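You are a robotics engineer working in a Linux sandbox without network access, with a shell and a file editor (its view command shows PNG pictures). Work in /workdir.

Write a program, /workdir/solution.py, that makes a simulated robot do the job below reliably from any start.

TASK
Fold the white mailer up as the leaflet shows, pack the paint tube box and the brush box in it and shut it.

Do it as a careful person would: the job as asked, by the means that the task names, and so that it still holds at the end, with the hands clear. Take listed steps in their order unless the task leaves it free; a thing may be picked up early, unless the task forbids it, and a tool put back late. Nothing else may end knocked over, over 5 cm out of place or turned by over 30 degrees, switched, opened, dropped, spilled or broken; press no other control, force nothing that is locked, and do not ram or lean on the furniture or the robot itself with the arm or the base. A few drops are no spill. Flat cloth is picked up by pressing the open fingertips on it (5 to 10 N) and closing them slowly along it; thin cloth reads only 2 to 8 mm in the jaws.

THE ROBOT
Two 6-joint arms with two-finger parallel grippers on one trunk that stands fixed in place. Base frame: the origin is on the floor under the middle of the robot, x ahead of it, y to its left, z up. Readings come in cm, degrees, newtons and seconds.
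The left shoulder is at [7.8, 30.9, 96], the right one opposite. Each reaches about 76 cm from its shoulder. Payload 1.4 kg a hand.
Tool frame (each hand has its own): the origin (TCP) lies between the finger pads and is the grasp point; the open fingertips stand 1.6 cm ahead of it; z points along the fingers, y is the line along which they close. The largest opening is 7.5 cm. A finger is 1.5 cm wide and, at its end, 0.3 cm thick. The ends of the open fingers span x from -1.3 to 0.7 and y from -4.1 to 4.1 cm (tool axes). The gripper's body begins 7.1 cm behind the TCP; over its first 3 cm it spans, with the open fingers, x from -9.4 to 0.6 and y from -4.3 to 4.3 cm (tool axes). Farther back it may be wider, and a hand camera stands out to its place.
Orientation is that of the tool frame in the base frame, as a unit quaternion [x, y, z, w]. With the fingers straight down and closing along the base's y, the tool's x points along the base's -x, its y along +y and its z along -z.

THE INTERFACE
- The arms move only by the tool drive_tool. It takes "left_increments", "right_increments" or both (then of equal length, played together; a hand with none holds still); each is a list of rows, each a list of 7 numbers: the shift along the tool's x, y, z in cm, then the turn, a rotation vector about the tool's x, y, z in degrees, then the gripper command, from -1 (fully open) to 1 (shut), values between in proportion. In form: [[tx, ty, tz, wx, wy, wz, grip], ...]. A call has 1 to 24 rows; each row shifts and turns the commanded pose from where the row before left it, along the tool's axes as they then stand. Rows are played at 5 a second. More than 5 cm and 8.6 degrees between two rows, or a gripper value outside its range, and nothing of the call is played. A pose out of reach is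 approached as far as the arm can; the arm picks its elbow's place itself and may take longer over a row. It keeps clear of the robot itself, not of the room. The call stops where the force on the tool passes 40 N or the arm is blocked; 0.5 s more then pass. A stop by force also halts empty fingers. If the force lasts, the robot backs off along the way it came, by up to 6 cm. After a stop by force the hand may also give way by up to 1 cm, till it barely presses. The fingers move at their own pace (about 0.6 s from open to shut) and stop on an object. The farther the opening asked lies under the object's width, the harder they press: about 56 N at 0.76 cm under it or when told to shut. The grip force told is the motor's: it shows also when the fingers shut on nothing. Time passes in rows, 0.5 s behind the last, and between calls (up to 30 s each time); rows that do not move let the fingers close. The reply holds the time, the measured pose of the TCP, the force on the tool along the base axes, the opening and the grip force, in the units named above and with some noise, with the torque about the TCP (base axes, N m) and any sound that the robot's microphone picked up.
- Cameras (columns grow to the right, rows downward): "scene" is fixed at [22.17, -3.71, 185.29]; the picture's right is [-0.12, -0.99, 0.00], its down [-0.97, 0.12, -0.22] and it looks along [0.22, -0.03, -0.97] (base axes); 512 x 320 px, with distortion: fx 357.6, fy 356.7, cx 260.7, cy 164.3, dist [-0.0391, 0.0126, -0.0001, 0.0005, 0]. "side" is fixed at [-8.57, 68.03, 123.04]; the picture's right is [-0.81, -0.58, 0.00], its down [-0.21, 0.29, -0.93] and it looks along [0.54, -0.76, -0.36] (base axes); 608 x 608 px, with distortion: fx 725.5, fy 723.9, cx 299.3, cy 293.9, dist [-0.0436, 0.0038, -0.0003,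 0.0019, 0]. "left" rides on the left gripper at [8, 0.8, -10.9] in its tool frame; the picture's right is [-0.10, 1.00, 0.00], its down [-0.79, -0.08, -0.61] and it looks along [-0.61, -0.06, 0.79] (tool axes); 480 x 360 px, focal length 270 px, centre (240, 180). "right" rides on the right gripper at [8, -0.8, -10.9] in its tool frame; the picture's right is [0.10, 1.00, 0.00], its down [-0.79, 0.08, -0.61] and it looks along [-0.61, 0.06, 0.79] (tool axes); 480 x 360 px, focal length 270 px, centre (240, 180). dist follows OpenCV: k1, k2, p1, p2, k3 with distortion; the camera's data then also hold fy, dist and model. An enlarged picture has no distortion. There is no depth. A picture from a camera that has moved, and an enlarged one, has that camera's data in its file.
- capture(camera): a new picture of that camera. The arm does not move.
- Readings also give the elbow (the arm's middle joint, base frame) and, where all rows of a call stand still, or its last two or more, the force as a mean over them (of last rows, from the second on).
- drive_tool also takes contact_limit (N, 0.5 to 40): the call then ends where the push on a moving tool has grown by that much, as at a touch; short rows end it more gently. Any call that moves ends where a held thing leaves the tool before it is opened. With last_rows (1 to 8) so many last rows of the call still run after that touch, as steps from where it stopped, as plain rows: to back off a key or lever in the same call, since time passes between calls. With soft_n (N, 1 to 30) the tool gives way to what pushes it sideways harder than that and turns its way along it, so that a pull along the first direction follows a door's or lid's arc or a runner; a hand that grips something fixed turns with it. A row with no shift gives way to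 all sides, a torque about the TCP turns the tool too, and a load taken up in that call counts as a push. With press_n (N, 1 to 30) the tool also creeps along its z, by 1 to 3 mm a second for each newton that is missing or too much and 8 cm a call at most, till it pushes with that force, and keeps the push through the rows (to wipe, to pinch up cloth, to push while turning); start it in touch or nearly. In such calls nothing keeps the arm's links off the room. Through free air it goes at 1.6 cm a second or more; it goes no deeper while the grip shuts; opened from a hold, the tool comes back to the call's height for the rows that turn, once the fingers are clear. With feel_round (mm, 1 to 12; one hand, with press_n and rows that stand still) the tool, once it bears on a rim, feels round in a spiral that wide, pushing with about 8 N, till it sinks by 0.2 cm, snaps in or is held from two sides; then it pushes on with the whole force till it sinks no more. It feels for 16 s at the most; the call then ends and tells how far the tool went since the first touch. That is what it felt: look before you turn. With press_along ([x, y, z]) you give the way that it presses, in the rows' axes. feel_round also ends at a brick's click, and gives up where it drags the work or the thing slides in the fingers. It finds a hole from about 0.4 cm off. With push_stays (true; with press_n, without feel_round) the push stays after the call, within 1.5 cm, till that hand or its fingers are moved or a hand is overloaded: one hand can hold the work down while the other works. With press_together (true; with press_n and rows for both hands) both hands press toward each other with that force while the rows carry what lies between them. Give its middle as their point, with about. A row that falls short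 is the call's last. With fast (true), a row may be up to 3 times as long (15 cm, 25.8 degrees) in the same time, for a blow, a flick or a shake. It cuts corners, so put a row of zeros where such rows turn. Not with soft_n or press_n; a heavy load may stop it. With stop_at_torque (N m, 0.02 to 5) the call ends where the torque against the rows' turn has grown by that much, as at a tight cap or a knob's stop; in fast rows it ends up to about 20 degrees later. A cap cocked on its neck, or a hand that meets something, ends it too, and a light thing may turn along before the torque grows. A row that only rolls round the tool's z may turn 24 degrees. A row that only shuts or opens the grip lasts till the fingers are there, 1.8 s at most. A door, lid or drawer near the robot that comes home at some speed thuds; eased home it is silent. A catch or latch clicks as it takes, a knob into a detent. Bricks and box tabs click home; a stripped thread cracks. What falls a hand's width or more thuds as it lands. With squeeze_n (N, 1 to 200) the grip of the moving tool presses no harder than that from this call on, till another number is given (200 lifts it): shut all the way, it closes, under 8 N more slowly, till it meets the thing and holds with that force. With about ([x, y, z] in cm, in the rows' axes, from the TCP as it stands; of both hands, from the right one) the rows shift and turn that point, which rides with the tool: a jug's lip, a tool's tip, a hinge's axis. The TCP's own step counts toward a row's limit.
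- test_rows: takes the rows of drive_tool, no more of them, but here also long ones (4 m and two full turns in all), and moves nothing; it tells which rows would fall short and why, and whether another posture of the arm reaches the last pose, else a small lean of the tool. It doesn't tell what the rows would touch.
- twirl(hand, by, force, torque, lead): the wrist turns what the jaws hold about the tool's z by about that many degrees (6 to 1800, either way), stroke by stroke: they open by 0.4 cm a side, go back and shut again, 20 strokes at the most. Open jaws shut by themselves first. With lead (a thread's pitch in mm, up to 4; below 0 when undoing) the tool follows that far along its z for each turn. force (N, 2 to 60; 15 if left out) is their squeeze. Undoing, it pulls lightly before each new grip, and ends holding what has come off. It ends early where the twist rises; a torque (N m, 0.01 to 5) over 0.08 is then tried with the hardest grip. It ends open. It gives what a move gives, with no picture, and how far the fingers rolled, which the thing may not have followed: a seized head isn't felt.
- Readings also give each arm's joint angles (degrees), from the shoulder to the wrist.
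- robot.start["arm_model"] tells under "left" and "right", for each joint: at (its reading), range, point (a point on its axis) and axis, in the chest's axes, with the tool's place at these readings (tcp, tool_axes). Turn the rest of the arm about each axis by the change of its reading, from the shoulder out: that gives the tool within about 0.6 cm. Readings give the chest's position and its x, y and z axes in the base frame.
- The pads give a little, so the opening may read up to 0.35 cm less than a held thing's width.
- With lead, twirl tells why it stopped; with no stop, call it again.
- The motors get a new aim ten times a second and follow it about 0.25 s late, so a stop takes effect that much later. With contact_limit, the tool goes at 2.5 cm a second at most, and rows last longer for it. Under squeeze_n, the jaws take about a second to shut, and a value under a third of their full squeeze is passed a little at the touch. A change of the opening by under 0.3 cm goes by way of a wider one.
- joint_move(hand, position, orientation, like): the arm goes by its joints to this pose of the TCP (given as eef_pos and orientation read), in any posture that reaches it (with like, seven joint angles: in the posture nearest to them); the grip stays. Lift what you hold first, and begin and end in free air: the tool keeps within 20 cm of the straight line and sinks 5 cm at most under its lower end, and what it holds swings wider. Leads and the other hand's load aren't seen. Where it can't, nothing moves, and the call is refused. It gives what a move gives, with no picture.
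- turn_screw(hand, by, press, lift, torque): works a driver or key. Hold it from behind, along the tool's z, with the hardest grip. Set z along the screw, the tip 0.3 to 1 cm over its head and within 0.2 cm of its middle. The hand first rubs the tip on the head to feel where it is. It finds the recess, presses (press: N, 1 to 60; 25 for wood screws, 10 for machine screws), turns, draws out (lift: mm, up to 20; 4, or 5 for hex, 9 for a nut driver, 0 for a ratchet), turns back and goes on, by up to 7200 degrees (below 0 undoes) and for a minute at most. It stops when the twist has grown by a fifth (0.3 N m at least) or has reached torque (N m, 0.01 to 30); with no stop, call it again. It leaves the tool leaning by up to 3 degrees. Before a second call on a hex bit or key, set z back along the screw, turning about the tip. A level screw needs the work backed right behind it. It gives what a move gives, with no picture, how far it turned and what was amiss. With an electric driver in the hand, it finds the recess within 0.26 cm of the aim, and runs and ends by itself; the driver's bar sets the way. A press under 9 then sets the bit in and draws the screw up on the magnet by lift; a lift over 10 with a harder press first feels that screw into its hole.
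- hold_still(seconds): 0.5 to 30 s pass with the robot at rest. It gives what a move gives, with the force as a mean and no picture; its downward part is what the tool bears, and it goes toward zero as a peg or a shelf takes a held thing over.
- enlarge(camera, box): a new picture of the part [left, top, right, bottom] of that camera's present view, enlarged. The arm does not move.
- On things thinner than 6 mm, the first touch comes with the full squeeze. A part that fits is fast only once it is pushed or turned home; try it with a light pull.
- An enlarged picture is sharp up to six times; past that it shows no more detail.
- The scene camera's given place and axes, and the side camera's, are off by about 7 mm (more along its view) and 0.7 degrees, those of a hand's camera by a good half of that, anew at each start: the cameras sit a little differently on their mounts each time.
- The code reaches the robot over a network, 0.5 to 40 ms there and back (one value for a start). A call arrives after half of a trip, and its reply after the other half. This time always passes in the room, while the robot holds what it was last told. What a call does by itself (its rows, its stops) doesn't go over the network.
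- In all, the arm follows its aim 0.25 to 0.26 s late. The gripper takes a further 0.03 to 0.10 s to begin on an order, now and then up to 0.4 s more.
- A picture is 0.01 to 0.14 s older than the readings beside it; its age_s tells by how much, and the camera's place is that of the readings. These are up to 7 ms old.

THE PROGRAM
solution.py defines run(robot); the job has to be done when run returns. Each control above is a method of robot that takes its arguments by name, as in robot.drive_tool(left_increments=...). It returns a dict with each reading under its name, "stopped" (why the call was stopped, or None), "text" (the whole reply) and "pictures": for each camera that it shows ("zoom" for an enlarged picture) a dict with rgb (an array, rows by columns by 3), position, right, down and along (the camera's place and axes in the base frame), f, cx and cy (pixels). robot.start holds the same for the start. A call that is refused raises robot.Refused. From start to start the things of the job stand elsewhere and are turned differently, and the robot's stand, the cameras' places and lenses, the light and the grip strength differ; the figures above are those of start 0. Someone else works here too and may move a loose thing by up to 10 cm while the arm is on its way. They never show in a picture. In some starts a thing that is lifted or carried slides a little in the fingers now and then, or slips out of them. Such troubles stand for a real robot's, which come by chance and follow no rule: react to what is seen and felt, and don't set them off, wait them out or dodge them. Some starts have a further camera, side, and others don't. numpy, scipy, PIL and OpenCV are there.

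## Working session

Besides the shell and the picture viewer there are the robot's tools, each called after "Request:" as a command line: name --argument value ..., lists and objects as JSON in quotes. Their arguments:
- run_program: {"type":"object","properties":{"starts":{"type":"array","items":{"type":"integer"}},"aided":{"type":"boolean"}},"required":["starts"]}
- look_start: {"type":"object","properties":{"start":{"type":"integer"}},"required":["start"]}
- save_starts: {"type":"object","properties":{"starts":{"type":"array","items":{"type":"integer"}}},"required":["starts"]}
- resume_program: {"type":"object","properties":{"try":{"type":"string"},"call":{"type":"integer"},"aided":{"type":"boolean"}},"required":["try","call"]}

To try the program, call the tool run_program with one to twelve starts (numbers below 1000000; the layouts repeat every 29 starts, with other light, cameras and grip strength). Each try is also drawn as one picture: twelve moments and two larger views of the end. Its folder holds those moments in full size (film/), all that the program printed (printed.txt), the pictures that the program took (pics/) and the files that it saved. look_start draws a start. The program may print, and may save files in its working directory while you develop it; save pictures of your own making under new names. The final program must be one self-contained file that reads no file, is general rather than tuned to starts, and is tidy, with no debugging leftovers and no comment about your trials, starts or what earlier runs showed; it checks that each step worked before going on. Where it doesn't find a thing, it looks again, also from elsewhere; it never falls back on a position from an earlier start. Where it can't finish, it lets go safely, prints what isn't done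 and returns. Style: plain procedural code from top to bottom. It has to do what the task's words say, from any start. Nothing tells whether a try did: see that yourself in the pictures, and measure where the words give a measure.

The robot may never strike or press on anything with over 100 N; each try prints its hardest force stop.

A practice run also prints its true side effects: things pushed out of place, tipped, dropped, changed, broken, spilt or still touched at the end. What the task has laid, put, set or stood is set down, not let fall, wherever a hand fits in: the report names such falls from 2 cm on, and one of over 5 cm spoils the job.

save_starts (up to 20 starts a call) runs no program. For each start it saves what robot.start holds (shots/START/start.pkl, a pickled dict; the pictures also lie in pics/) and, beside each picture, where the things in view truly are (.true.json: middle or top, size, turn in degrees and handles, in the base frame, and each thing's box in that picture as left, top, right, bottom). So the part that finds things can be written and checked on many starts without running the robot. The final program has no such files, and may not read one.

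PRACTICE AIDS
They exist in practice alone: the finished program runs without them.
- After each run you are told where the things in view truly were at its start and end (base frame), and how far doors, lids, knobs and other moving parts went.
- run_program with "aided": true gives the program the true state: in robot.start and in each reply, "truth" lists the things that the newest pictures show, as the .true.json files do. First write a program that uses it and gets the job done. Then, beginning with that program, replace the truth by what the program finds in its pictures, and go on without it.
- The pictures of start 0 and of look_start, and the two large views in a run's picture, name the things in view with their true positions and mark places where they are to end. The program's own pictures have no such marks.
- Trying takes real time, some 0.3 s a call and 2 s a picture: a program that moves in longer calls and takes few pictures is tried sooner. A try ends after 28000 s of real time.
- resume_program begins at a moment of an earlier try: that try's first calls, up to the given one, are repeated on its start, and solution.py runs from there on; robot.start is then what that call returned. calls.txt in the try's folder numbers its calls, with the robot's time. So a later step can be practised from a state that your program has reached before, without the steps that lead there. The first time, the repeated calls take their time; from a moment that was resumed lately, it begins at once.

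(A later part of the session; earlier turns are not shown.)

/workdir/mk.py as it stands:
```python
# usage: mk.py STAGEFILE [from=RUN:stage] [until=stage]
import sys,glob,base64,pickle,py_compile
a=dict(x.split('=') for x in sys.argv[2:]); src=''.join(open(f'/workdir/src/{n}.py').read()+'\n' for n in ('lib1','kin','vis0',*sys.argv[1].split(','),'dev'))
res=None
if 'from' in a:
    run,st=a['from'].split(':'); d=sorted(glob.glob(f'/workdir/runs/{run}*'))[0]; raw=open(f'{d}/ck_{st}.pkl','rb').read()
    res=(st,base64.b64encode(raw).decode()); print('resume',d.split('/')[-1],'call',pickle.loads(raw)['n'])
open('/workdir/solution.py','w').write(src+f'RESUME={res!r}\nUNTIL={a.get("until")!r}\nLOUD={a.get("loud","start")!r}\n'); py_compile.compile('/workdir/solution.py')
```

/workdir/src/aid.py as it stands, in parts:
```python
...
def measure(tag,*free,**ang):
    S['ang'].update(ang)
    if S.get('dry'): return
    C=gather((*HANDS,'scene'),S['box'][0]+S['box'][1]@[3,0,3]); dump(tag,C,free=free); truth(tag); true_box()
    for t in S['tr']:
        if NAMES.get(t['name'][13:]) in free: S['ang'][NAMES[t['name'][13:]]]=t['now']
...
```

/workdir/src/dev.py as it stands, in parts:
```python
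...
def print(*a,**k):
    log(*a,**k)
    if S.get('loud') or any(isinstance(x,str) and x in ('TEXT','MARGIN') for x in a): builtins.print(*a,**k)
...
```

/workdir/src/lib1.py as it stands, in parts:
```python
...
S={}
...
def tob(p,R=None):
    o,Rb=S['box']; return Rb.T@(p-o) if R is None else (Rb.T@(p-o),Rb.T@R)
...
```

```bash
cd /workdir; cat src/vis0.py src/kin.py; cat tools/dry.py tools/mont.py; cat tools/geo.py
```

```text
from scipy.optimize import least_squares
def mirror(P): return [(u,-v) for u,v in P[::-1]]
def both(P): return P+mirror(P)
EAR=[(4.75,8.0),(4.75,11.55),(5.15,11.95),(7.5,11.95),(8.95,9.45),(9.02,8.0)]
PANELS={'floor':(None,None,None,both([(-4.4,8.3),(4.4,8.3)])),
 'front':('floor',(-4.4,0),(0,1),both([(-8.2,0.2),(-8.5,0.8),(-9.27,1.08),(-9.27,8.0),(-4.4,8.0)])),
 'back':('floor',(4.4,0),(0,-1),both([(4.4,8.0),(9.3,8.0)])),
 'lid':('back',(9.3,0),(0,-1),both([(9.3,7.27),(17.8,7.27)])),
 'tuck':('lid',(17.8,0),(0,-1),both([(17.8,6.73),(19.9,6.73),(20.7,6.6),(21.4,6.1),(21.9,5.4),(22.05,4.6)]))}
for _s,_n in ((1,'L'),(-1,'R')):
    _f=(lambda P:P) if _s>0 else mirror
    PANELS['fear'+_n]=('front',(0,8.0*_s),(_s,0),_f([(-u,v) for u,v in EAR[::-1]]))
    PANELS['bear'+_n]=('back',(0,8.0*_s),(_s,0),_f(EAR))
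    PANELS['outer'+_n]=('floor',(0,8.3*_s),(_s,0),_f([(-4.4,8.3),(-4.53,9.0),(-4.53,13.25),(4.53,13.25),(4.53,9.0),(4.4,8.3)]))
    PANELS['top'+_n]=('outer'+_n,(0,13.25*_s),(_s,0),_f([(-4.12,13.25),(-4.1,13.9),(4.1,13.9),(4.12,13.25)]))
    PANELS['inner'+_n]=('top'+_n,(0,13.9*_s),(_s,0),_f([(-4.1,13.9),(-3.8,18.55),(-1.1,18.55),(-0.85,18.85),(0.85,18.85),(1.1,18.55),(3.8,18.55),(4.1,13.9)]))
    PANELS['wing'+_n]=('lid',(0,7.27*_s),(_s,0),_f([(9.55,7.27),(9.62,7.75),(9.95,8.5),(10.5,9.25),(11.2,9.95),(12.1,10.6),(13.1,11.2),(15.7,11.2),(17.05,7.27)]))
SLOTS=[[(-1.08,7.88),(-1.08,7.42),(1.08,7.42),(1.08,7.88)]]
SLOTS.append(mirror(SLOTS[0]))
def place(ang):
    T={'floor':(np.eye(3),np.array([0,0,.15]))}
    for k,(par,pt,ax,_) in PANELS.items():
        if par:
            R,t=T[par]; Q=rot(np.array([*ax,0.])*ang.get(k,0)); c=np.array([*pt,0.])
            T[k]=(R@Q,t+R@(c-Q@c))
    return T
def inside(P,q):
    P=np.array(P); a=P[:,None]; b=np.roll(P,-1,0)[:,None]
    cr=(a[...,1]>q[:,1])!=(b[...,1]>q[:,1])
    x=a[...,0]+(q[:,1]-a[...,1])*(b[...,0]-a[...,0])/np.where(cr,b[...,1]-a[...,1],1)
    return (cr&(q[:,0]<x)).sum(0)%2==1
def samples(step=0.35):
    out={}
    for k,(par,_,_,P) in PANELS.items():
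        rows=[]
        for Q in [P]+(SLOTS if par is None else []):
            Q=np.array(Q,float)
            for a,b in zip(Q,np.roll(Q,-1,0)):
                L=np.linalg.norm(b-a); d=(b-a)/L; n=max(1,int(L/step))
                for t in (np.arange(n)+.5)/n:
                    if L>1.2 and min(t,1-t)*L<.2: continue
                    rows.append([*(a+t*(b-a)),-d[1],d[0]])
        rows=np.array(rows); free=np.ones(len(rows),bool)
        for k2 in PANELS:
            if k2!=k and (PANELS[k2][0]==k or par==k2): free&=~inside(PANELS[k2][3],rows[:,:2]+.05*rows[:,2:])
        out[k]=rows[free]
    return out
EDGES=samples()
def seen_edges(ang,eye,names=None):
    T=place(ang); P=[];N=[];K=[];F=[]
    for k in names or PANELS:
        R,t=T[k]; e=EDGES[k]
        if not len(e): continue
        face=.15*np.sign((R.T@(eye-t))[2])
        f=np.c_[e[:,:2],np.full(len(e),face)]; p=f@R.T+t; ok=np.ones(len(e),bool)
        for k2 in PANELS:
            if k2==k: continue
            R2,t2=T[k2]; a=R2.T@(eye-t2); b=(p-t2)@R2
            for w in (-.14,.14):
                s=(w-a[2])/(b[:,2]-a[2]+1e-9)
                ok&=~((s>0)&(s<.995)&inside(PANELS[k2][3],(a+s[:,None]*(b-a))[:,:2]))
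        P.append(p[ok]);N.append(np.c_[e[ok,2:],np.zeros(ok.sum())]@R.T);K+=[k]*ok.sum();F.append(f[ok])
    return np.vstack(P),np.vstack(N),np.array(K),np.vstack(F)
def grab(im,q):
    return cv2.remap(im,(q[...,0]-.5).astype(np.float32),(q[...,1]-.5).astype(np.float32),cv2.INTER_LINEAR,borderMode=cv2.BORDER_CONSTANT,borderValue=np.nan)
def cam_in(c,o,Rb):
    d=dict(c); d['position']=Rb.T@(c['position']-o)
    for k in ('right','down','along'): d[k]=Rb.T@c[k]
    return d
def nudged(c,x,piv):
    Q=rot(x[3:6]); d=dict(c); d['position']=piv+Q@(c['position']-piv)+x[:3]
    for k in ('right','down','along'): d[k]=Q@c[k]
    return d
def fit_cam(c,ang,piv,names=None,ranges=(30,20,12,8,5,3,3),prior=(1,1,1,4,4,4),x0=None):
    im=c['rgb'].astype(np.float32); g=cv2.GaussianBlur(im[...,0]*.6+im[...,2]*.4,(0,0),.7)
    white=np.percentile(g,97)
    x=np.zeros(6) if x0 is None else np.array(x0,float)
    for r in ranges:
        cc=nudged(c,x,piv); P,N,K,_=seen_edges(ang,cc['position'],names)
        ok=(P-cc['position'])@cc['along']>2; P,N=P[ok],N[ok]
        q=proj(cc,P); t=proj(cc,P+.05*np.cross(N,[0,0,1])+1e-4)-q; n=proj(cc,P+.05*N)-q
        n=np.c_[-t[:,1],t[:,0]]*np.sign(-t[:,1]*n[:,0]+t[:,0]*n[:,1])[:,None]; n/=np.linalg.norm(n,axis=1)[:,None]
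        s=np.arange(-r-2,r+2.01,.5); pr=grab(g,q[:,None]+s[None,:,None]*n[:,None])
        d=np.nan_to_num(pr[:,:-4]-pr[:,4:]); d*=np.nan_to_num(pr[:,:-4])>.6*white
        d=np.minimum(d,1e3)*(1-.5*np.abs(s[2:-2])/r)
        j=d.argmax(1).clip(1,d.shape[1]-2); i=np.arange(len(j)); best=d[i,j]
        off=s[2:-2][j]+.25*(d[i,j-1]-d[i,j+1])/(d[i,j-1]+d[i,j+1]-2*best-1e-6)
        ok=(best>.08*white)&(np.abs(off)<r)&(np.nan_to_num(pr[i,np.minimum(j+9,len(s)-1)])>.33*white)|(best>.1*white)&(r<6)&(np.abs(off)<r)&(np.nan_to_num(pr[:,-1])>.3*white)
        P,n,m=P[ok],n[ok],(q+off[:,None]*n)[ok]
        sc=max(.5,r/6)
        def res(x):
            e=((proj(nudged(c,x,piv),P)-m)*n).sum(1)/sc
            return np.r_[e/np.sqrt(1+np.abs(e))*.5,x/np.array(prior)]
        x=least_squares(res,x,max_nfev=15).x
    e=((proj(nudged(c,x,piv),P)-m)*n).sum(1)
    return x,nudged(c,x,piv),(len(e),float(np.mean(np.abs(e)<1)),float(np.median(np.abs(e)))),m
def draw(c,ang,up=2,pts=None):
    im=cv2.resize(c['rgb'],None,fx=up,fy=up,interpolation=cv2.INTER_CUBIC)
    P=seen_edges(ang,c['position'])[0]; P=P[(P-c['position'])@c['along']>2]
    for q in proj(c,P): cv2.circle(im,(int(q[0]*up),int(q[1]*up)),1,(255,0,0),-1)
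    if pts is not None:
        for q in pts: cv2.circle(im,(int(q[0]*up),int(q[1]*up)),1,(0,0,255),-1)
    return im
def apexes(c,p,R):
    g=c['rgb'][...,1].astype(np.float32); out=[]
    for y in (-3.85,3.85):
        q=proj(c,p+R@[.6,y,1.3]); x0,y0=int(q[0])-30,int(q[1])-30
        w=cv2.resize(g[y0:y0+70,x0:x0+60],None,fx=5,fy=5,interpolation=cv2.INTER_CUBIC)
        th=(np.percentile(w[-60:],20)+np.percentile(w[:100],25))/2
        for it in range(3):
            n,lab=cv2.connectedComponents((w<th).astype(np.uint8))
            k=np.bincount(lab[-1],minlength=n); k[0]=0; r,cc=np.nonzero(lab==k.argmax())
            top=r.min(); col=cc[r<top+8].mean()
            if top<25 or k.max()==0: return None
            th=(np.percentile(w[top-25:top+10,max(0,int(col)-25):int(col)+25],35)+np.median(w[r[r<top+40],cc[r<top+40]]))/2
        out.append([x0+(col+.5)/5,y0+top/5])
    return np.array(out)
APEX=np.array([.6,3.86,1.3])
def mount(c,p,R):
    m=apexes(c,p,R)
    if m is None: return None
    P=p+(APEX*[[1,-1,1],[1,1,1]])@R.T
    s=least_squares(lambda x:(proj(c,P-R@x)-m).ravel(),np.zeros(3))
    return s.x,np.abs(s.fun).max()
LIM=np.array([[-148,173],[-88,118],[2,175],[-88,88],[2,178],[-118,118]],float)
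def ik(h,p,R):
    s=1 if h=='left' else -1
    W=np.asarray(p,float)-4.45*R[:,0]-16.62*R[:,2]-[6,30*s,96]
    yaw=np.arctan2(W[1],W[0]); e=np.array([np.cos(yaw),np.sin(yaw),0]); n=np.array([-e[1],e[0],0])
    z=R[:,2]; a=np.arctan2(z@e,z[2])%(2*np.pi); d=np.sin(a)*e+[0,0,np.cos(a)]
    r,hh=(W-7.4*d)@e-2.0,(W-7.4*d)[2]
    L=np.hypot(r,hh); c=(L*L-26.4**2-25.22**2)/(2*26.4*25.22)
    el=np.arccos(np.clip(c,-1,1))
    q2=np.arctan2(r,hh)-np.arctan2(25.22*np.sin(el),26.4+25.22*np.cos(el))
    q4=np.degrees(el)+13.77; q2=np.degrees(q2)
    x0=np.cross(n,d); q7=np.degrees(np.arctan2(R[:,0]@np.cross(z,x0),R[:,0]@x0))
    q=np.array([-s*np.degrees(yaw),q2,q4,np.degrees(a)-q2-q4,90+s*np.degrees(np.arcsin(z@n)),-s*q7])
    m=min((q-LIM[:,0]).min(),(LIM[:,1]-q).min(),(51.62-L)*10)
    return q,m
def fk(h,q):
    s=1 if h=='left' else -1
    yaw=np.radians(-s*q[0]); e=np.array([np.cos(yaw),np.sin(yaw),0]); n=np.array([-e[1],e[0],0])
    way=lambda a:np.sin(np.radians(a))*e+[0,0,np.cos(np.radians(a))]
    d=way(q[1]+q[2]+q[3]); W=np.array([6,30*s,96])+2*e+26.4*way(q[1])+25.22*way(q[1]+q[2]-13.77)+7.4*d
    b=np.radians(s*(q[4]-90)); z=np.cos(b)*d+np.sin(b)*n
    x=rot(-s*q[5]*z)@np.cross(n,d); R=np.stack([x,np.cross(z,x),z],1)
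    return W+4.45*x+16.62*z,R
# dry run of solution.py against a kinematic stand-in: reach, hand-hand, trunk, table, leaflet, item clearances per call
import sys
exec(open('/workdir/tools/geo.py').read())
LEAF=json.load(open('/workdir/tools/leaf.json')); LEAF['2']=[77,-18,71,24]
def where():
    f=sys._getframe()
    while f and not (f.f_back and f.f_back.f_code.co_name=='run'): f=f.f_back
    return '%s:%d'%(f.f_code.co_name,f.f_lineno-f.f_code.co_firstlineno)
class Fake:
    class Refused(Exception): pass
    def __init__(s,n):
        s.start=pickle.load(open(f'/workdir/shots/{n}/start.pkl','rb')); s.start['truth']=json.load(open(f'/workdir/shots/{n}/pics/000_scene.true.json'))['things']
        s.P={h:[np.array(s.start[h+'_eef_pos']),Rot.from_quat(s.start[h+'_orientation']).as_matrix(),7.5] for h in HANDS}; s.n=0; s.id=n; s.out={}; s.rows=0
    def reply(s):
        r={'stopped':None,'text':'','truth':s.start['truth'],'clock':0}
        for h,(p,R,g) in s.P.items(): r.update({h+'_eef_pos':p,h+'_orientation':Rot.from_matrix(R).as_quat(),h+'_finger_gap':g,h+'_wrist_force':np.zeros(3),h+'_grip_force':0})
        return r
    def note(s,k,v,lim,*info):
        w=where()
        if v<lim and v<s.out.get((w,k),(99,))[0]: s.out[w,k]=(round(float(v),1),*info)
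    def drive_tool(s,**kw):
        s.n+=1; N=max(len(kw.get(h+'_increments',[])) for h in HANDS); s.rows+=N; st=where().split(':')[0]
        for i in range(N):
            for h in HANDS:
                if h+'_increments' in kw:
                    r=np.array(kw[h+'_increments'][i]); p,R,g=s.P[h]; assert np.linalg.norm(r[:3])<=5 and np.linalg.norm(r[3:6])<=8.6,r
                    s.P[h]=[p+R@r[:3],R@rot(r[3:6]),round((1-r[6])*3.75)]
                    q,m=ik(h,*s.P[h][:2]); s.note('reach',m,3,h[0],q.round().astype(int).tolist())
                    if (N-1-i)%2: continue
                    s.note('body',hand_body(h,*s.P[h]),1.5,h[0]); s.note('table',hand_table(h,*s.P[h]),.4,h[0])
                    X=s.P[h][0]+hand_geo(h,s.P[h][2])[0][::3]@s.P[h][1].T; W=seg_of(h,*s.P[h][:2])
                    a,b,c,d=LEAF[str(s.id)]; t=unit([c-a,d-b,0]); n=np.array([t[1],-t[0],0]); n=-n*np.cos(.61)+[0,0,np.sin(.61)]
                    for Y,rad in ((X,0),(W,3.6)):
                        e=Y-[a,b,74]; l=e@t; s.note('leaf',np.hypot(np.maximum(e@n,0),np.maximum(np.maximum(-l,l-43),0)).min()-rad,1.5,h[0],rad)
                    if st not in ('start','park','pack','tuck','wings','close'):
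                        for xy,az in s.G['S']['item'].values(): s.note('item',(np.abs(X-[*xy,76])-[6,.6,2]).max(1).min(),2,h[0])
            if (N-1-i)%2==0 and np.linalg.norm(s.P['left'][0]-s.P['right'][0])<30: s.note('hh',*(lambda d:(d[0],1.5,d[1]))(hand_hand(s.P['left'],s.P['right'])))
        return s.reply()
    def hold_still(s,**k): s.n+=1; return s.reply()
    def capture(s,camera): s.n+=1; return dict(s.reply(),pictures={camera:s.start['pictures'][camera]})
if __name__=='__main__':
  for n in sys.argv[1:] or ['0']:
    G={}; exec(open('/workdir/solution.py').read(),G); G['print']=lambda *a,**k:None; G['KP']=1e9; G['RESUME']=None; G['S']['dry']=0; tb=G['true_box']; G['true_box']=lambda:(tb(),G['S'].update(dry=1)); G['checkpoint']=lambda n:None
    F=Fake(int(n)); F.G=G; G['run'](F); print('start',n,G['S']['home'][:2],'rows',F.rows,'calls',F.n)
    for (w,k),v in F.out.items(): print('  ',w,k,*v)
import sys
from PIL import Image, ImageDraw
def mont(files,out,cols=3,scale=1.0,label=True):
    ims=[Image.open(f).convert('RGB') for f in files]
    ims=[i.resize((int(i.width*scale),int(i.height*scale)),Image.LANCZOS) for i in ims]
    w=max(i.width for i in ims);h=max(i.height for i in ims)
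    rows=(len(ims)+cols-1)//cols
    M=Image.new('RGB',(w*cols,h*rows))
    for k,i in enumerate(ims):
        M.paste(i,((k%cols)*w,(k//cols)*h))
        if label:
            d=ImageDraw.Draw(M); t='/'.join(files[k].replace('/pics','').split('/')[-2:])[:-4]
            d.rectangle([(k%cols)*w,(k//cols)*h,(k%cols)*w+6*len(t)+4,(k//cols)*h+12],fill=(0,0,0))
            d.text(((k%cols)*w+2,(k//cols)*h),t,fill=(255,255,0))
    M.save(out)
if __name__=='__main__':
    mont(sys.argv[4:],sys.argv[1],int(sys.argv[2]),float(sys.argv[3]))
import json,glob,sys,os
for f in ('lib1','kin','vis0'): exec(open(f'/workdir/src/{f}.py').read())
from scipy.spatial import ConvexHull
def load(path):
    c=json.load(open(path[:-4]+'.json'))
    for k in ('position','right','down','along'): c[k]=np.array(c[k],float)
    c['rgb']=cv2.imread(path)[:,:,::-1].copy()
    return c
def save(name,ims,cols=2):
    if not isinstance(ims,list): ims=[ims]
    h=max(i.shape[0] for i in ims); w=max(i.shape[1] for i in ims); cols=min(cols,len(ims))
    M=np.full((h*((len(ims)+cols-1)//cols),w*cols,3),255,np.uint8)
    for k,i in enumerate(ims): M[k//cols*h:k//cols*h+i.shape[0],k%cols*w:k%cols*w+i.shape[1]]=i
    cv2.imwrite('/workdir/v/'+name+'.png',M[:,:,::-1])
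def boxv(x,y,z): return np.array([[a,b,c] for a in x for b in y for c in z],float)
def cyl(a,b,r,n=10):
    a,b=np.array(a,float),np.array(b,float); F=frame(b-a,x=[.3,.5,.8]); t=np.arange(n)*2*np.pi/n
    ring=r*(np.cos(t)[:,None]*F[:,0]+np.sin(t)[:,None]*F[:,1]); return np.vstack([a+ring,b+ring])
def hand_parts(h,g):
    P={}
    lev=[(1.45,-.6,.25),(-.85,-2.6,.5),(-4,-5.5,1.5),(-6,-9.4,2.),(-7.1,-9.4,2.)]
    for s in (1,-1):
        for i,(a,b) in enumerate(zip(lev,lev[1:])):
            P['f%+d_%d'%(s,i)]=np.array([[x,s*(g/2+y),z] for z,x0,t in (a,b) for x in (x0,.6) for y in (0,t)])
    P['body']=boxv((-9.4,.6),(-4.3,4.3),(-10.1,-7.1))
    P['motor']=cyl((-4.45,0,-10.1),(-4.45,0,-19),3.2)
    s=SIDE[h]; ax=frame([-.61,-.06*s,.79],y=[-.1*s,1,0]); cam=np.array([8,.8*s,-10.9])
    P['cam']=boxv((-1.4,1.4),(-1.4,1.4),(-2.8,0))@ax.T+cam
    P['boom']=cyl((-2,0,-13),cam-1.4*ax[:,2],.6,6)
    return P
def arm_parts(h,p,R):
    q,m=ik(h,p,R); s=SIDE[h]; yaw=np.radians(-s*q[0]); e=np.array([np.cos(yaw),np.sin(yaw),0])
    way=lambda a:np.sin(np.radians(a))*e+[0,0,np.cos(np.radians(a))]
    A=np.array([6,30*s,96])+2*e; E=A+26.4*way(q[1]); V=E+25.22*way(q[1]+q[2]-13.77); W=V+7.4*way(q[1]+q[2]+q[3])
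    return {'upper':cyl(A,E,3.2),'fore':cyl(E,V,3.2),'wrist':cyl(V,W,3.5),'block':cyl(W,W+10.5*way(q[1]+q[2]+q[3]-90),3.2)}
def parts(h,p,R,g,arm=True):
    P={k:p+v@R.T for k,v in hand_parts(h,g).items()}
    if arm: P.update(arm_parts(h,p,R))
    return P
def wire(im,c,P,col,up=1):
    for v in P.values():
        if ((v-c['position'])@c['along']).min()<1: continue
        q=proj(c,v)*up; cv2.polylines(im,[cv2.convexHull(q.astype(np.float32)).astype(np.int32)],True,col,1,cv2.LINE_AA)
    return im
from functools import lru_cache
def surf(v,step=.6):
    H=ConvexHull(v); out=[v]
    for t in H.simplices:
        a,b,c=v[t]; n=int(max(np.linalg.norm(b-a),np.linalg.norm(c-a),np.linalg.norm(c-b))/step)+1
        i,j=np.mgrid[:n+1,:n+1]; k=i+j<=n; out.append(a+i[k,None]/n*(b-a)+j[k,None]/n*(c-a))
    p=np.vstack(out); return p[np.unique(np.round(p/(step*.7)),axis=0,return_index=True)[1]]
@lru_cache(None)
def hand_geo(h,g):
    P=hand_parts(h,g); pts=[np.vstack([v,surf(v,.25 if k.endswith('_0') else .45 if k[0]=='f' else .8)]) for k,v in P.items()]
    return np.vstack(pts),np.concatenate([[k]*len(p) for k,p in zip(P,pts)]),{k:np.unique(ConvexHull(v).equations.round(5),axis=0) for k,v in P.items()}
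def seg_of(h,p,R):
    q,m=ik(h,p,R); s=SIDE[h]; yaw=np.radians(-s*q[0]); e=np.array([np.cos(yaw),np.sin(yaw),0])
    way=lambda a:np.sin(np.radians(a))*e+[0,0,np.cos(np.radians(a))]
    A=np.array([6,30*s,96])+2*e; E=A+26.4*way(q[1]); V=E+25.22*way(q[1]+q[2]-13.77); d=way(q[1]+q[2]+q[3]); W=V+7.4*d
    out=way(q[1]+q[2]+q[3]-90)
    return np.array([V,(V+W)/2,W,W+4*out,W+7.5*out,V+(E-V)*.25,V+(E-V)*.5])
def hand_hand(A,Bb):
    (pa,Ra,ga),(pb,Rb,gb)=A,Bb
    Pa,Na,_=hand_geo('left',round(ga,1)); Pb,Nb,Eb=hand_geo('right',round(gb,1))
    X=(pa+Pa@Ra.T-pb)@Rb; best=(99,'')
    for k,E in Eb.items():
        d=(X@E[:,:3].T+E[:,3]).max(1); i=d.argmin()
        if d[i]<best[0]: best=(d[i],Na[i]+'/'+k)
    wa,wb=seg_of('left',pa,Ra),seg_of('right',pb,Rb)
    for w,P,nm in ((wa,pb+Pb[::3]@Rb.T,'wristL'),(wb,pa+Pa[::3]@Ra.T,'wristR')):
        d=np.linalg.norm(w[:,None]-P,axis=2).min()-3.6
        if d<best[0]: best=(d,nm)
    d=np.linalg.norm(wa[:,None]-wb,axis=2).min()-7.2
    return (d,'wrists') if d<best[0] else best
def hand_body(h,p,R,g):
    P=np.vstack([p+hand_geo(h,round(g,1))[0][::2]@R.T]); d=np.maximum(P[:,0]-13,np.abs(P[:,2]-90.5)-1.5).min()
    w=seg_of(h,p,R); return min(d,(np.hypot(np.maximum(w[:,0]-13,0),np.maximum(np.abs(w[:,2]-90.5)-1.5,0))-3.6).min())
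def hand_table(h,p,R,g):
    P,N,_=hand_geo(h,round(g,1)); z=(p+P@R.T)[:,2]-74; k=np.array([not n.endswith('_0') for n in N]); return z[k].min()
def hand_card(h,p,R,g,ang,o,Rb,skip=()):
    P,N,_=hand_geo(h,round(g,1)); X=(p+P@R.T-o)@Rb; out={}
    for k,(Rk,t) in place(ang).items():
        if k in skip: continue
        Y=(X-t)@Rk; Q=np.array(PANELS[k][3]); near=(np.abs(Y[:,2])<2)&(Y[:,:2]>Q.min(0)-2).all(1)&(Y[:,:2]<Q.max(0)+2).all(1)
        if not near.any(): continue
        Y=Y[near]; a=Q[:,None]; e=np.roll(Q,-1,0)[:,None]-a
        s=(((Y[:,:2]-a)*e).sum(2)/(e*e).sum(2)).clip(0,1); d2=np.linalg.norm(Y[:,:2]-a-s[...,None]*e,axis=2).min(0)
        d2=np.where(inside(Q,Y[:,:2]),-d2,d2); dz=np.abs(Y[:,2])-.15
        d=np.where((d2>0)&(dz>0),np.hypot(d2,dz),np.maximum(d2,dz)); i=d.argmin(); out[k]=(round(float(d[i]),2),N[near][i])
    W=(seg_of(h,p,R)-o)@Rb
    for k,(Rk,t) in place(ang).items():
        if k in skip: continue
        Y=(W-t)@Rk; Q=np.array(PANELS[k][3]); a=Q[:,None]; e=np.roll(Q,-1,0)[:,None]-a
        s=(((Y[:,:2]-a)*e).sum(2)/(e*e).sum(2)).clip(0,1); d2=np.linalg.norm(Y[:,:2]-a-s[...,None]*e,axis=2).min(0)
        d=np.hypot(np.where(inside(Q,Y[:,:2]),0,d2),Y[:,2]).min()-3.6
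        if d<out.get(k,(2,))[0]: out[k]=(round(float(d),2),'wrist')
    return {k:(v[0],str(v[1])) for k,v in out.items()}
def check(tag,ang,x=44,yaw=0,y=0,lim=1.5,**T):
    o,Rb=np.array([x,y,74.]),rot([0,0,yaw]); P={}; s=tag
    for h,(tip,R,g) in T.items():
        S[h]={'cal':np.zeros(12)}; R=Rb@R; tip=o+Rb@np.array(tip,float); P[h]=(tip-R@TIP,R,g)
        s+=' | %s room %.1f tab %.1f '%(h[0],room(h,tip,R),hand_table(h,*P[h]))+' '.join('%s:%.1f(%s)'%(k,*v) for k,v in hand_card(h,*P[h],ang,o,Rb).items() if v[0]<lim)
    if len(P)==2: s+=' | hh %.1f %s'%hand_hand(P['left'],P['right'])
    print(s); return P,ang,o,Rb
def render(hands,ang,o,Rb,eye,at=(0,0,4),f=1100,size=(480,400),extra=()):
    eye=o+Rb@np.array(eye,float); F=frame(o+Rb@np.array(at,float)-eye,y=[0.001,0,-1]); W,H=size
    c=dict(position=eye,right=F[:,0],down=F[:,1],along=F[:,2],f=f,cx=W/2,cy=H/2)
    im=np.full((H,W,3),(150,190,150),np.float32); zb=np.full((H,W),1e9); yy,xx=np.mgrid[:H,:W]
    ray=np.stack([(xx-W/2)/f,(yy-H/2)/f,np.ones((H,W))],-1)@F.T
    def poly(V,col,edge=False):
        if ((V-eye)@F[:,2]).min()<3: return
        n=np.cross(V-V.mean(0),np.roll(V,-1,0)-V.mean(0)).sum(0)
        if np.linalg.norm(n)<1e-9: return
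        n=unit(n); q=np.round(proj(c,V)*16).astype(np.int32); x0,y0=np.clip(q.min(0)//16-1,0,[W,H]); x1,y1=np.clip(q.max(0)//16+2,0,[W,H])
        if x1<=x0 or y1<=y0: return
        m=np.zeros((y1-y0,x1-x0),np.uint8); qq=[q-[x0*16,y0*16]]; cv2.fillPoly(m,qq,1,shift=4)
        if edge: cv2.polylines(m,qq,True,2,1,shift=4)
        z=((V[0]-eye)@n)/(ray[y0:y1,x0:x1]@n+1e-9); k=(m>0)&(z<zb[y0:y1,x0:x1])&(z>0)
        zb[y0:y1,x0:x1][k]=z[k]; sh=.55+.45*abs(n@unit([-.4,.3,.85])); im[y0:y1,x0:x1][k]=np.array(col)*sh; im[y0:y1,x0:x1][k&(m==2)]=60
    for k,(R,t) in place(ang).items():
        for w in (-.15,.15): poly(o+(np.c_[np.array(PANELS[k][3]),np.full(len(PANELS[k][3]),w)]@R.T+t)@Rb.T,(255,250,235) if w>0 else (235,215,170),True)
    todo=[(v,(90,120,255) if h=='left' else (255,110,90)) for h,(p,R,g) in hands.items() for v in parts(h,p,R,g).values()]+list(extra)
    for v,col in todo:
        Hh=ConvexHull(v)
        for t,e in zip(Hh.simplices,Hh.equations):
            if e[:3]@eye+e[3]>0: poly(v[t],col)
    return im.clip(0,255).astype(np.uint8)
```

```bash
cd /workdir; cat runs/047_start0/log.txt | cut -c1-220; ls runs/047_start0 runs/047_start0/pics | tr '\n' ' ' | cut -c1-3000
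```

```text
mount left (array([ 0.9, -0.1, -0.5]), np.float64(0.19260293039857856))
calib left [ 0.2  1.  -0.3  1.4  2.9 -0.1] (283, 1.0)
calib left [-0.1 -0.2 -0.2  0.   0.3 -0.4] (324, 0.9907407407407407)
calib left [ 0.  -0.2  0.2 -0.   0.1 -0.7] (349, 1.0)
mount right (array([-0.3,  0.4,  0.5]), np.float64(0.3966771232210249))
calib right [-0.2 -0.3 -0.1 -0.5  0.8 -2.2] (282, 0.9964539007092199)
calib right [ 0.   0.2 -0.  -0.2 -0.   0.3] (291, 1.0)
calib right [ 0.1  0.1  0.1  0.1 -0.2  0.6] (315, 0.9968253968253968)
== start at call 11, t=10
picked [1.14, 1.17]
parked (array([54.3, 35.1]), 1.0)
parked (array([ 54.3, -35.6]), 0.0)
== park at call 23, t=26
scoop side -1 {'right': -3, 'left': -3}
27 flat  @41.1 -4.9 74.1 y-1 t0
30 down l tip [ 1.8 17.8  0.3] err [ 0.2 -0.1  0. ] F [-1  1  2] g 3.06
30 down r tip [  1.7 -17.9   0.4] err [ 0.  -0.1  0.1] F [-3  0  3] g 3.05
31 in l tip [ 1.7 16.7  0.3] err [ 0.1 -0.5  0. ] F [-1  3  0] g 3.06
31 in r tip [  1.7 -17.3   0.4] err [ 0.  -0.1  0.2] F [-2 -4  2] g 3.07
34 scooped r tip [  2.8 -14.7   0.9] err [ 0.7 -0.2  0.4] F [0 0 2] g 0.2
38 held Rin=23 Rtop=16 @40.3 -4.8 74.2 y-1 t0
== scoop at call 38, t=43
44 down Rin=24 Rout=3 Rtop=12 @37.7 -1.8 74.2 y1 t1
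== crease at call 48, t=59
52 free back=14 @37.7 -1.9 74.1 y0 t0
56 gripped r tip [ 4.5 -1.6 11.3] err [ 0.1 -0.1 -0. ] F [0 0 0] g 0.23
59 gripped back=89 @37.6 -1.9 74.2 y0 t0
== lid_up at call 59, t=71
66 fold r tip [-3.6 -1.4  7.3] err [0.9 0.2 1.3] F [-4 -2 13] g 0.22
68 fold back=142 lid=-6 Rbe=-12 Rin=11 Rtop=4 @38.2 -1.6 74.1 y1 t0
74 station back=86 @41.2 -8.8 74.2 y-10 t0
74 station r tip [ 5.2 -2.  10.9] err [-0.4 -0.3 -0.4] F [-1  0 13] g 0.23
== zfold at call 74, t=120
77 front l tip [-5.9  2.8  3.4] err [ 0.6 -0.2  1.1] F [1 0 1] g 0.21
82 creased back=82 front=41 lid=5 @40.0 -8.9 74.2 y-10 t1
== front at call 82, t=135
(94 r4.3 T4)(99 r3.7 T5)(108 r3.7 T5)(121 r3.7 T5)(135 r3.7 T6)(139 r3.6 T7)(141 r3.6 T8)(143 r3.5 T9)(144 r3.5 T10)
94 over back=88 front=146 Lfe=-23 @40.2 -8.9 74.1 y-10 t0
98 front back=88 front=87 Lfe=-10 @40.2 -8.9 74.1 y-10 t0
== over at call 98, t=180
102 pinched l tip [-4.4  5.5  2.5] err [ 0.   0.1 -0.1] F [ 1  0 -1] g 0.57
106 fearL back=87 front=82 Lfe=94 @40.2 -8.9 74.2 y-10 t0
== fear at call 106, t=193
110 pinched l tip [3.9 5.9 2.2] err [-0.4  0.5 -0.4] F [-2  2  0] g 0.45
114 bearL back=85 front=82 Lbe=94 Lfe=94 @40.0 -9.0 74.2 y-9 t0
== bear at call 114, t=210
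120 under back=85 front=82 Lbe=94 Lfe=94 Lin=3 Lout=6 Ltop=4 lid=4 @39.3 -9.4 74.2 y-9 t0
124 pinched l tip [0.3 7.9 2.7] err [ 0.3 -0.1  0.3] F [ 1 -2 -2] g 0.83
125 TEXT ['heard: click']
125 dragged l tip [0.1 7.8 2.1] err [ 0.1 -0.1  0.7] F [-2  1 15] g 0.92
== side1 at call 125, t=230
132 swapped back=87 front=82 Lbe=89 Lfe=89 Lin=93 Lout=90 Ltop=87 Rin=11 Rtop=4 @39.4 -9.5 74.2 y-9 t0
137 station2 back=87 front=82 Lbe=90 Lfe=90 Lin=93 Lout=90 Ltop=88 Rin=11 Rtop=4 @40.6 9.2 74.1 y9 t0
== swap at call 137, t=242
140 pinched r tip [-3.9 -5.5  2.7] err [ 0.6 -0.1  0. ] F [2 0 0] g 0.53
144 fearR back=87 front=83 Lbe=90 Lfe=90 Lin=93 Lout=90 Ltop=88 Rfe=94 Rin=11 Rtop=4 @40.8 9.3 74.1 y10 t0
148 pinched r tip [ 4.4 -6.1  2.3] err [ 0.  -0.7 -0.4] F [-1 -2  0] g 0.46
152 bearR back=87 front=82 Lbe=90 Lfe=90 Lin=93 Lout=90 Ltop=88 Rbe=94 Rin=9 @40.8 9.3 74.1 y9 t0
== ears2 at call 152, t=272
158 under back=87 front=82 Lbe=90 Lfe=90 Lin=93 Lout=90 Ltop=88 Rbe=94 Rin=12 Rtop=5 @39.4 9.8 74.1 y8 t0
162 pinched r tip [ 0.5 -7.7  2.8] err [0.5 0.3 0.4] F [1 2 1] g 0.87
163 TEXT ['heard: click']
163 dragged r tip [ 0.3 -7.5  2.3] err [0.3 0.4 0.9] F [-2 -1 15] g 0.9
== side2 at call 163, t=291
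171 tray back=87 Lout=89 Ltop=86 Rbe=89 Rfe=89 Rin=91 Rout=89 Rtop=89 @39.4 0.3 74.1 y-1 t0
picked [1.14, 1.15]
181 carriedl back=87 front=83 Lbe=89 Lfe=89 Lin=93 Lout=89 Ltop=86 Rin=91 Rtop=89 @39.4 0.3 74.1 y-1 t0
183 set l tip [0.8 0.2 1.3] err [-0.5  0.2  0.2] F [-2  1  4] g 1.14
189 carriedr back=87 front=83 Ltop=86 Rbe=89 Rfe=89 Rin=91 Rout=89 Rtop=89 @39.4 0.2 74.1 y-1 t0
191 set r tip [-1.9 -0.4  2.2] err [-0.3 -0.4  0.1] F [ 0 -2  6] g 1.14
196 packed Lbe=89 Lfe=89 Lin=93 Lout=89 Ltop=86 Rbe=89 Rfe=89 Rin=91 Rout=89 Rtop=88 @39.4 0.2 74.1 y-1 t0
[('paint tube box', array([-2.2, -0.8,  2.3]), 90), ('brush box', array([0.9, 0. , 1.8]), 90)]
== pack at call 196, t=331
198 lid l tip [4.4 5.6 6.1] err [-0.3  0.2 -0.3] F [-1  1  7] g 0.2
201 lid back=87 front=83 Lbe=89 Lfe=89 Lin=93 Lout=89 Ltop=86 lid=3 Rtop=88 @39.3 0.2 74.1 y-1 t0
204 pinched r tip [ 6.2 -2.2 11.9] err [ 1.6 -0.2  0.9] F [ 1 -1  1] g 0.0
205 tuck back=87 Lbe=89 Lfe=89 Lin=93 Lout=89 Ltop=86 lid=3 Rbe=89 Rtop=88 tuck flap=9 @39.0 0.2 74.1 y-2 t0
207 tuck back=87 Lbe=89 Lfe=89 Lin=93 Lout=89 Ltop=86 lid=3 Rbe=89 Rtop=88 tuck flap=10 @38.9 0.2 74.1 y-2 t0
211 tuck back=88 front=82 Lbe=89 Lfe=89 Lin=93 Lout=89 Ltop=86 Rbe=89 tuck flap=8 @38.4 0.0 74.2 y-2 t0
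== tuck at call 211, t=380
215 pinched r tip [ 4.7 -5.5  7.6] err [ 0.1 -0.5 -0.3] F [-1 -2  0] g 0.41
220 wing back=88 Lbe=89 Ltop=86 Rbe=89 Rfe=89 Rin=91 Rwing=172 Rout=89 Rtop=88 tuck flap=8 @38.4 0.3 74.1 y-3 t0
223 pinched l tip [5.5 5.9 7.7] err [ 0.9  0.9 -0.2] F [0 3 0] g 0.01
228 wings Lbe=89 Lin=93 Lwing=20 Lout=89 Ltop=86 Rbe=89 Rfe=89 Rin=91 Rwing=104 Rout=89 Rtop=88 @36.4 0.5 74.1 y16 t0
== wings at call 228, t=407
233 half back=92 front=83 Lwing=20 Ltop=86 lid=13 Rbe=89 Rfe=89 Rin=91 Rwing=103 Rout=89 Rtop=88 tuck flap=8 @34.6 0.5 74.1 y34 t0
236 closing back=92 front=88 Lwing=20 Ltop=86 lid=26 Rbe=89 Rfe=89 Rin=91 Rwing=103 Rout=89 Rtop=88 tuck flap=8 @33.5 0.0 74.2 y43 t1
239 closing back=92 front=88 Lwing=17 Ltop=88 lid=30 Rbe=89 Rfe=89 Rin=91 Rwing=103 Rout=89 Rtop=88 tuck flap=8 @33.4 0.0 74.2 y43 t0
242 closing back=92 front=88 Lwing=13 Ltop=89 lid=35 Rbe=89 Rfe=89 Rin=91 Rwing=103 Rout=89 Rtop=88 @33.4 0.0 74.1 y43 t0
245 closed back=92 front=88 Lin=90 Lwing=10 Ltop=89 lid=37 Rfe=89 Rin=91 Rwing=103 Rout=89 Rtop=88 tuck flap=-8 @33.4 -0.1 74.1 y44 t0
245 closed l tip [0.7 0.3 7.9] err [ 2.6 -1.7  2.5] F [ 5  1 10] g 0.02
246 TEXT ['stopped in row 7 (left hand): the arm was blocked; the commanded pose is now the measured one']
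runs/047_start0: calls.txt ck_bear.pkl ck_crease.pkl ck_ears2.pkl ck_fear.pkl ck_front.pkl ck_lid_up.pkl ck_over.pkl ck_pack.pkl ck_park.pkl ck_scoop.pkl ck_side1.pkl ck_side2.pkl ck_start.pkl ck_swap.pkl ck_tuck.pkl ck_wings.pkl ck_zfold.pkl d003_start.pkl d011_calib.pkl d013_item_park.pkl d014_item_park.pkl d022_item_parked.pkl d023_item_parked.pkl d027_flat.pkl d038_held.pkl d044_down.pkl d052_free.pkl d059_gripped.pkl d074_station.pkl d082_creased.pkl d098_front.pkl d106_fearL.pkl d114_bearL.pkl d120_under.pkl d132_swapped.pkl d137_station2.pkl d144_fearR.pkl d152_bearR.pkl d158_under.pkl d171_tray.pkl d173_item_pack.pkl d174_item_pack.pkl d181_carriedl.pkl d189_carriedr.pkl d196_packed.pkl d201_lid.pkl d211_tuck.pkl d220_wing.pkl d228_wings.pkl d233_half.pkl film film.png log.txt pics printed.txt solution.py  runs/047_start0/pics: 000_left.json 000_left.png 000_right.json 000_right.png 000_scene.json 000_scene.png 000_side.json 000_side.png 003_zoom.json 003_zoom.png 004_left.json 004_left.png 005_right.json 005_right.png 008_left.json 008_left.png 009_right.json 009_right.png 011_left.json 011_left.png 012_right.json 012_right.png 015_left.json 015_left.png 016_right.json 016_right.png 025_left.json 025_left.png 026_right.json 026_right.png 029_left.json 029_left.png 030_right.json 030_right.png 031_zoom.json 031_zoom.png 042_left.json 042_left.png 043_right.json 043_right.png 044_zoom.json 044_zoom.png 049_left.json 049_left.png 050_right.json 050_right.png 052_zoom.json 052_zoom.png 059_left.json 059_left.png 060_right.json 060_right.png 061_zoom.json 061_zoom.png 067_left.json 067_left.png 068_right.json 068_right.png 069_zoom.json 069_zoom.png 081_right.json 081_right.png 085_left.json 085_left.png 086_right.json 086_right.png 087_zoom.json 087_zoom.png 095_left.json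 095_left.png 096_right.json 096_right.png 097_zoom.json 097_zoom.png 111_right.json 111_right.png 113_left.json 113_left.png 114_right.json 114_right.png 115_zoom.json 115_zoom.png 122_left.json 122_left.png 123_right.json 123_right.png 124_zoom.json 124_zoom.png 131_left.json 131_left.png 132_right.json 132_right.png 133_zoom.json 133_zoom.png 138_left.json 138_left.png 139_right.json 139_right.png 140_zoom.json 140_zoom.png 151_left.json 151_left.png 152_right.json 152_right.png 153_zoom.json 153_zoom.png 157_left.json 157_left.png 158_right.json 158_right.png 159_zoom.json 159_zoom.png 164_left.json 164_left.png 165_right.json 165_right.png 166_zoom.json 166_zoom.png 174_left.json 174_left.png 175_right.json 175_right.png 176_zoom.json 176_zoom.png 180_left.json 180_left.png 181_right.json 181_right.png 182_zoom.json 182_zoom.png 194_left.json 194_left.png 195_right.json 195_right.png 196_zoom.json 196_zoom.png 198_left.json 198_left.png 199_right.json 199_right.png 205_left.json 205_left.png 206_right.json 206_right.png 207_zoom.json 207_zoom.png 214_left.json 214_left.png 215_right.json 215_right.png 216_zoom.json 216_zoom.png 221_left.json 221_left.png 222_right.json 
```

```bash
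cd /workdir; ls runs/047_start0/pics/*.png | xargs -n1 basename | tail -48 | tr '\n' ' '; sed -n '/== pack/,$p' runs/047_start9/log.txt | cut -c1-200
```

```text
164_left.png 165_right.png 166_zoom.png 174_left.png 175_right.png 176_zoom.png 180_left.png 181_right.png 182_zoom.png 194_left.png 195_right.png 196_zoom.png 198_left.png 199_right.png 205_left.png 206_right.png 207_zoom.png 214_left.png 215_right.png 216_zoom.png 221_left.png 222_right.png 223_zoom.png 226_left.png 227_right.png 228_zoom.png 233_left.png 236_left.png 238_left.png 239_right.png 240_zoom.png 247_left.png 248_right.png 249_zoom.png 256_left.png 257_right.png 258_zoom.png 261_left.png 262_right.png 263_zoom.png 265_left.png 266_right.png 268_left.png 269_right.png 271_left.png 272_right.png 274_left.png 275_right.png == pack at call 197, t=333
199 lid l tip [4.9 5.5 6.1] err [-0.   0.1 -0.3] F [0 0 6] g 0.23
202 lid back=84 front=84 Lbe=89 Lfe=89 Lin=99 Lout=89 Ltop=80 lid=5 Rtop=80 @39.9 0.2 74.1 y0 t0
205 pinched r tip [ 6.1 -2.  11.9] err [1.4 0.  1. ] F [0 0 2] g 0.0
206 tuck back=85 Lbe=89 Lfe=89 Lin=99 Lout=89 Ltop=80 lid=6 Rbe=89 Rtop=80 tuck flap=8 @39.6 0.2 74.1 y-2 t0
208 tuck back=85 Lbe=89 Lfe=89 Lin=99 Lout=89 Ltop=80 lid=5 Rbe=89 Rtop=80 tuck flap=8 @39.6 0.2 74.1 y-2 t0
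212 tuck back=86 front=84 Lbe=89 Lfe=89 Lin=99 Lout=89 Ltop=80 lid=2 Rbe=89 tuck flap=7 @39.0 0.1 74.2 y-2 t0
== tuck at call 212, t=382
216 pinched r tip [ 5.8 -5.9  7.9] err [ 1.  -0.9  0.1] F [ 1 -2  0] g 0.03
221 wing back=86 Lbe=89 Lout=89 Ltop=80 Rbe=89 Rfe=89 Rin=99 Rwing=19 Rout=89 Rtop=80 @38.1 0.7 74.1 y-5 t0
224 pinched l tip [5.2 5.1 7.7] err [ 0.2  0.1 -0.1] F [-1  0  0] g 0.0
229 wings Lbe=89 Lin=99 Lout=89 Ltop=80 Rbe=89 Rfe=89 Rin=99 Rwing=19 Rout=89 Rtop=80 @35.0 0.6 74.1 y3 t0
== wings at call 229, t=409
234 half back=92 front=84 Ltop=80 lid=22 Rbe=89 Rfe=89 Rin=98 Rwing=17 Rout=90 Rtop=81 tuck flap=7 @34.8 0.6 74.5 y4 t4
237 closing back=92 front=87 Ltop=80 lid=20 Rbe=89 Rfe=89 Rin=98 Rwing=16 Rout=90 Rtop=81 tuck flap=7 @33.3 1.0 74.1 y15 t0
240 closing back=92 front=88 Lbe=89 Ltop=80 lid=21 Rbe=89 Rfe=89 Rin=98 Rout=90 Rtop=81 tuck flap=7 @33.1 0.8 74.1 y18 t0
243 closing back=92 front=88 Lbe=89 Lin=99 Ltop=80 lid=23 Rfe=89 Rin=98 Rout=90 Rtop=81 tuck flap=8 @32.9 0.8 74.1 y18 t0
246 closed back=92 front=88 Lbe=89 Lin=99 Lwing=3 Ltop=80 lid=24 Rfe=89 Rin=98 Rout=90 Rtop=81 tuck flap=7 @32.9 0.7 74.1 y18 t0
246 closed l tip [1.  1.4 7.7] err [ 2.6 -0.6  2.3] F [-1  6 18] g 0.0
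249 pressed back=92 front=92 Lbe=89 Lin=99 Lout=90 Ltop=80 lid=16 Rfe=89 Rin=97 Rout=90 Rtop=82 @30.6 1.1 74.1 y42 t0
253 shut back=92 front=92 Lbe=89 Ltop=80 lid=10 Rfe=89 Rin=97 Rwing=14 Rout=90 Rtop=82 tuck flap=8 @30.1 0.1 74.1 y52 t0
257 end back=92 front=92 Lbe=89 Ltop=80 lid=10 Rfe=89 Rin=97 Rwing=14 Rout=90 Rtop=82 tuck flap=8 @30.1 0.1 74.1 y52 t0
== close at call 257, t=436
```

```bash
cd /workdir/runs/047_start0/pics; python3 /workdir/tools/mont.py /workdir/v/a.png 3 0.8 226_left.png 227_right.png 228_zoom.png 233_left.png 238_left.png 239_right.png 247_left.png 248_right.png 249_zoom.png
```

```text
(no output)
```

View /workdir/v/a.png

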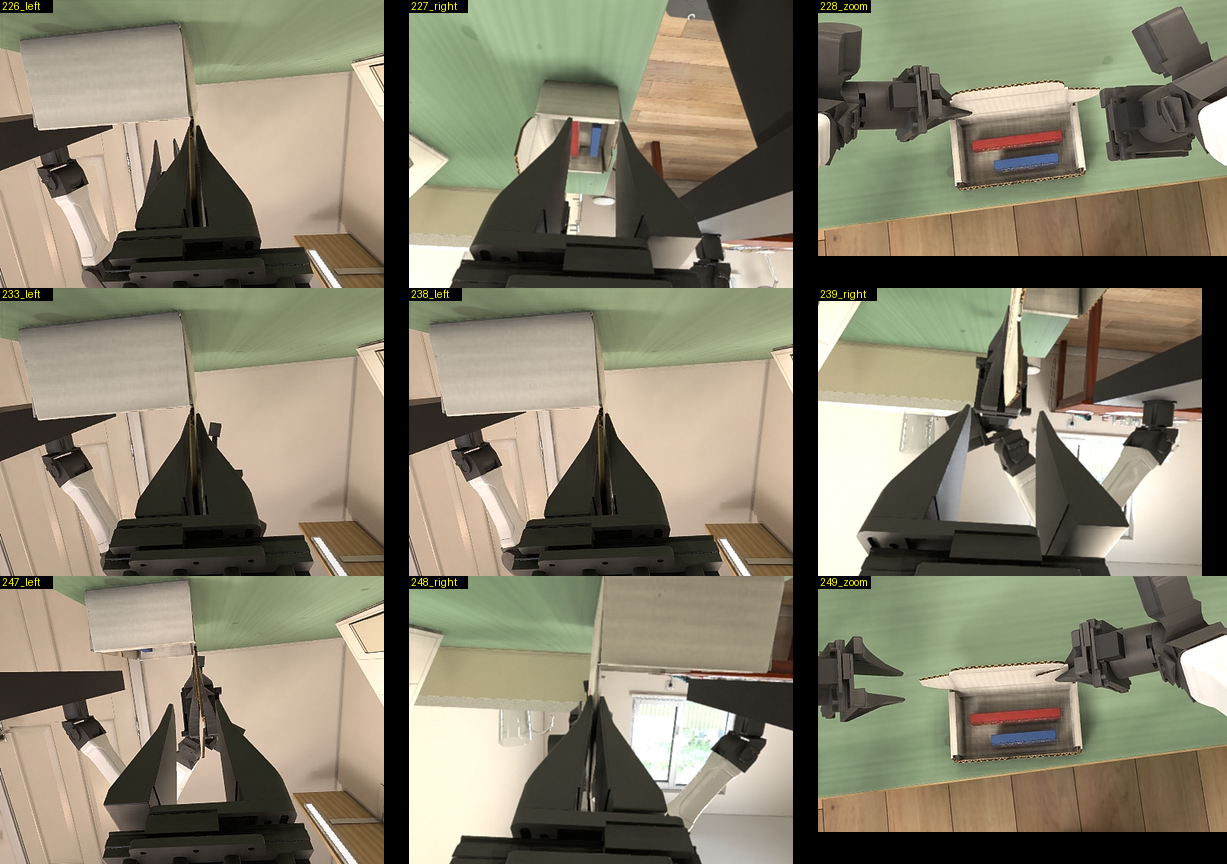

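```bash
cd /workdir; sed -n '192,200p' runs/047_start0/calls.txt | cut -c1-150; cat > src/x1.py <<'E'
def x1():
    measure('resumed','lid','back','front'); print([(t['name'],tob(np.array(t['centre'])),t.get('tilt')) for t in S['tr'] if t['name'].endswith('box')])
STAGES=[pack,x1]
E
python3 mk.py aid,s3,x1 from=047_start0:pack loud=x1
```

```text
192 328.3 s drive_tool
193 331.4 s drive_tool
194 331.5 s capture
195 331.5 s capture
196 331.5 s enlarge
197 334.1 s drive_tool
198 336.8 s drive_tool
199 336.8 s capture
200 336.8 s capture
resume 047_start0 call 196
```

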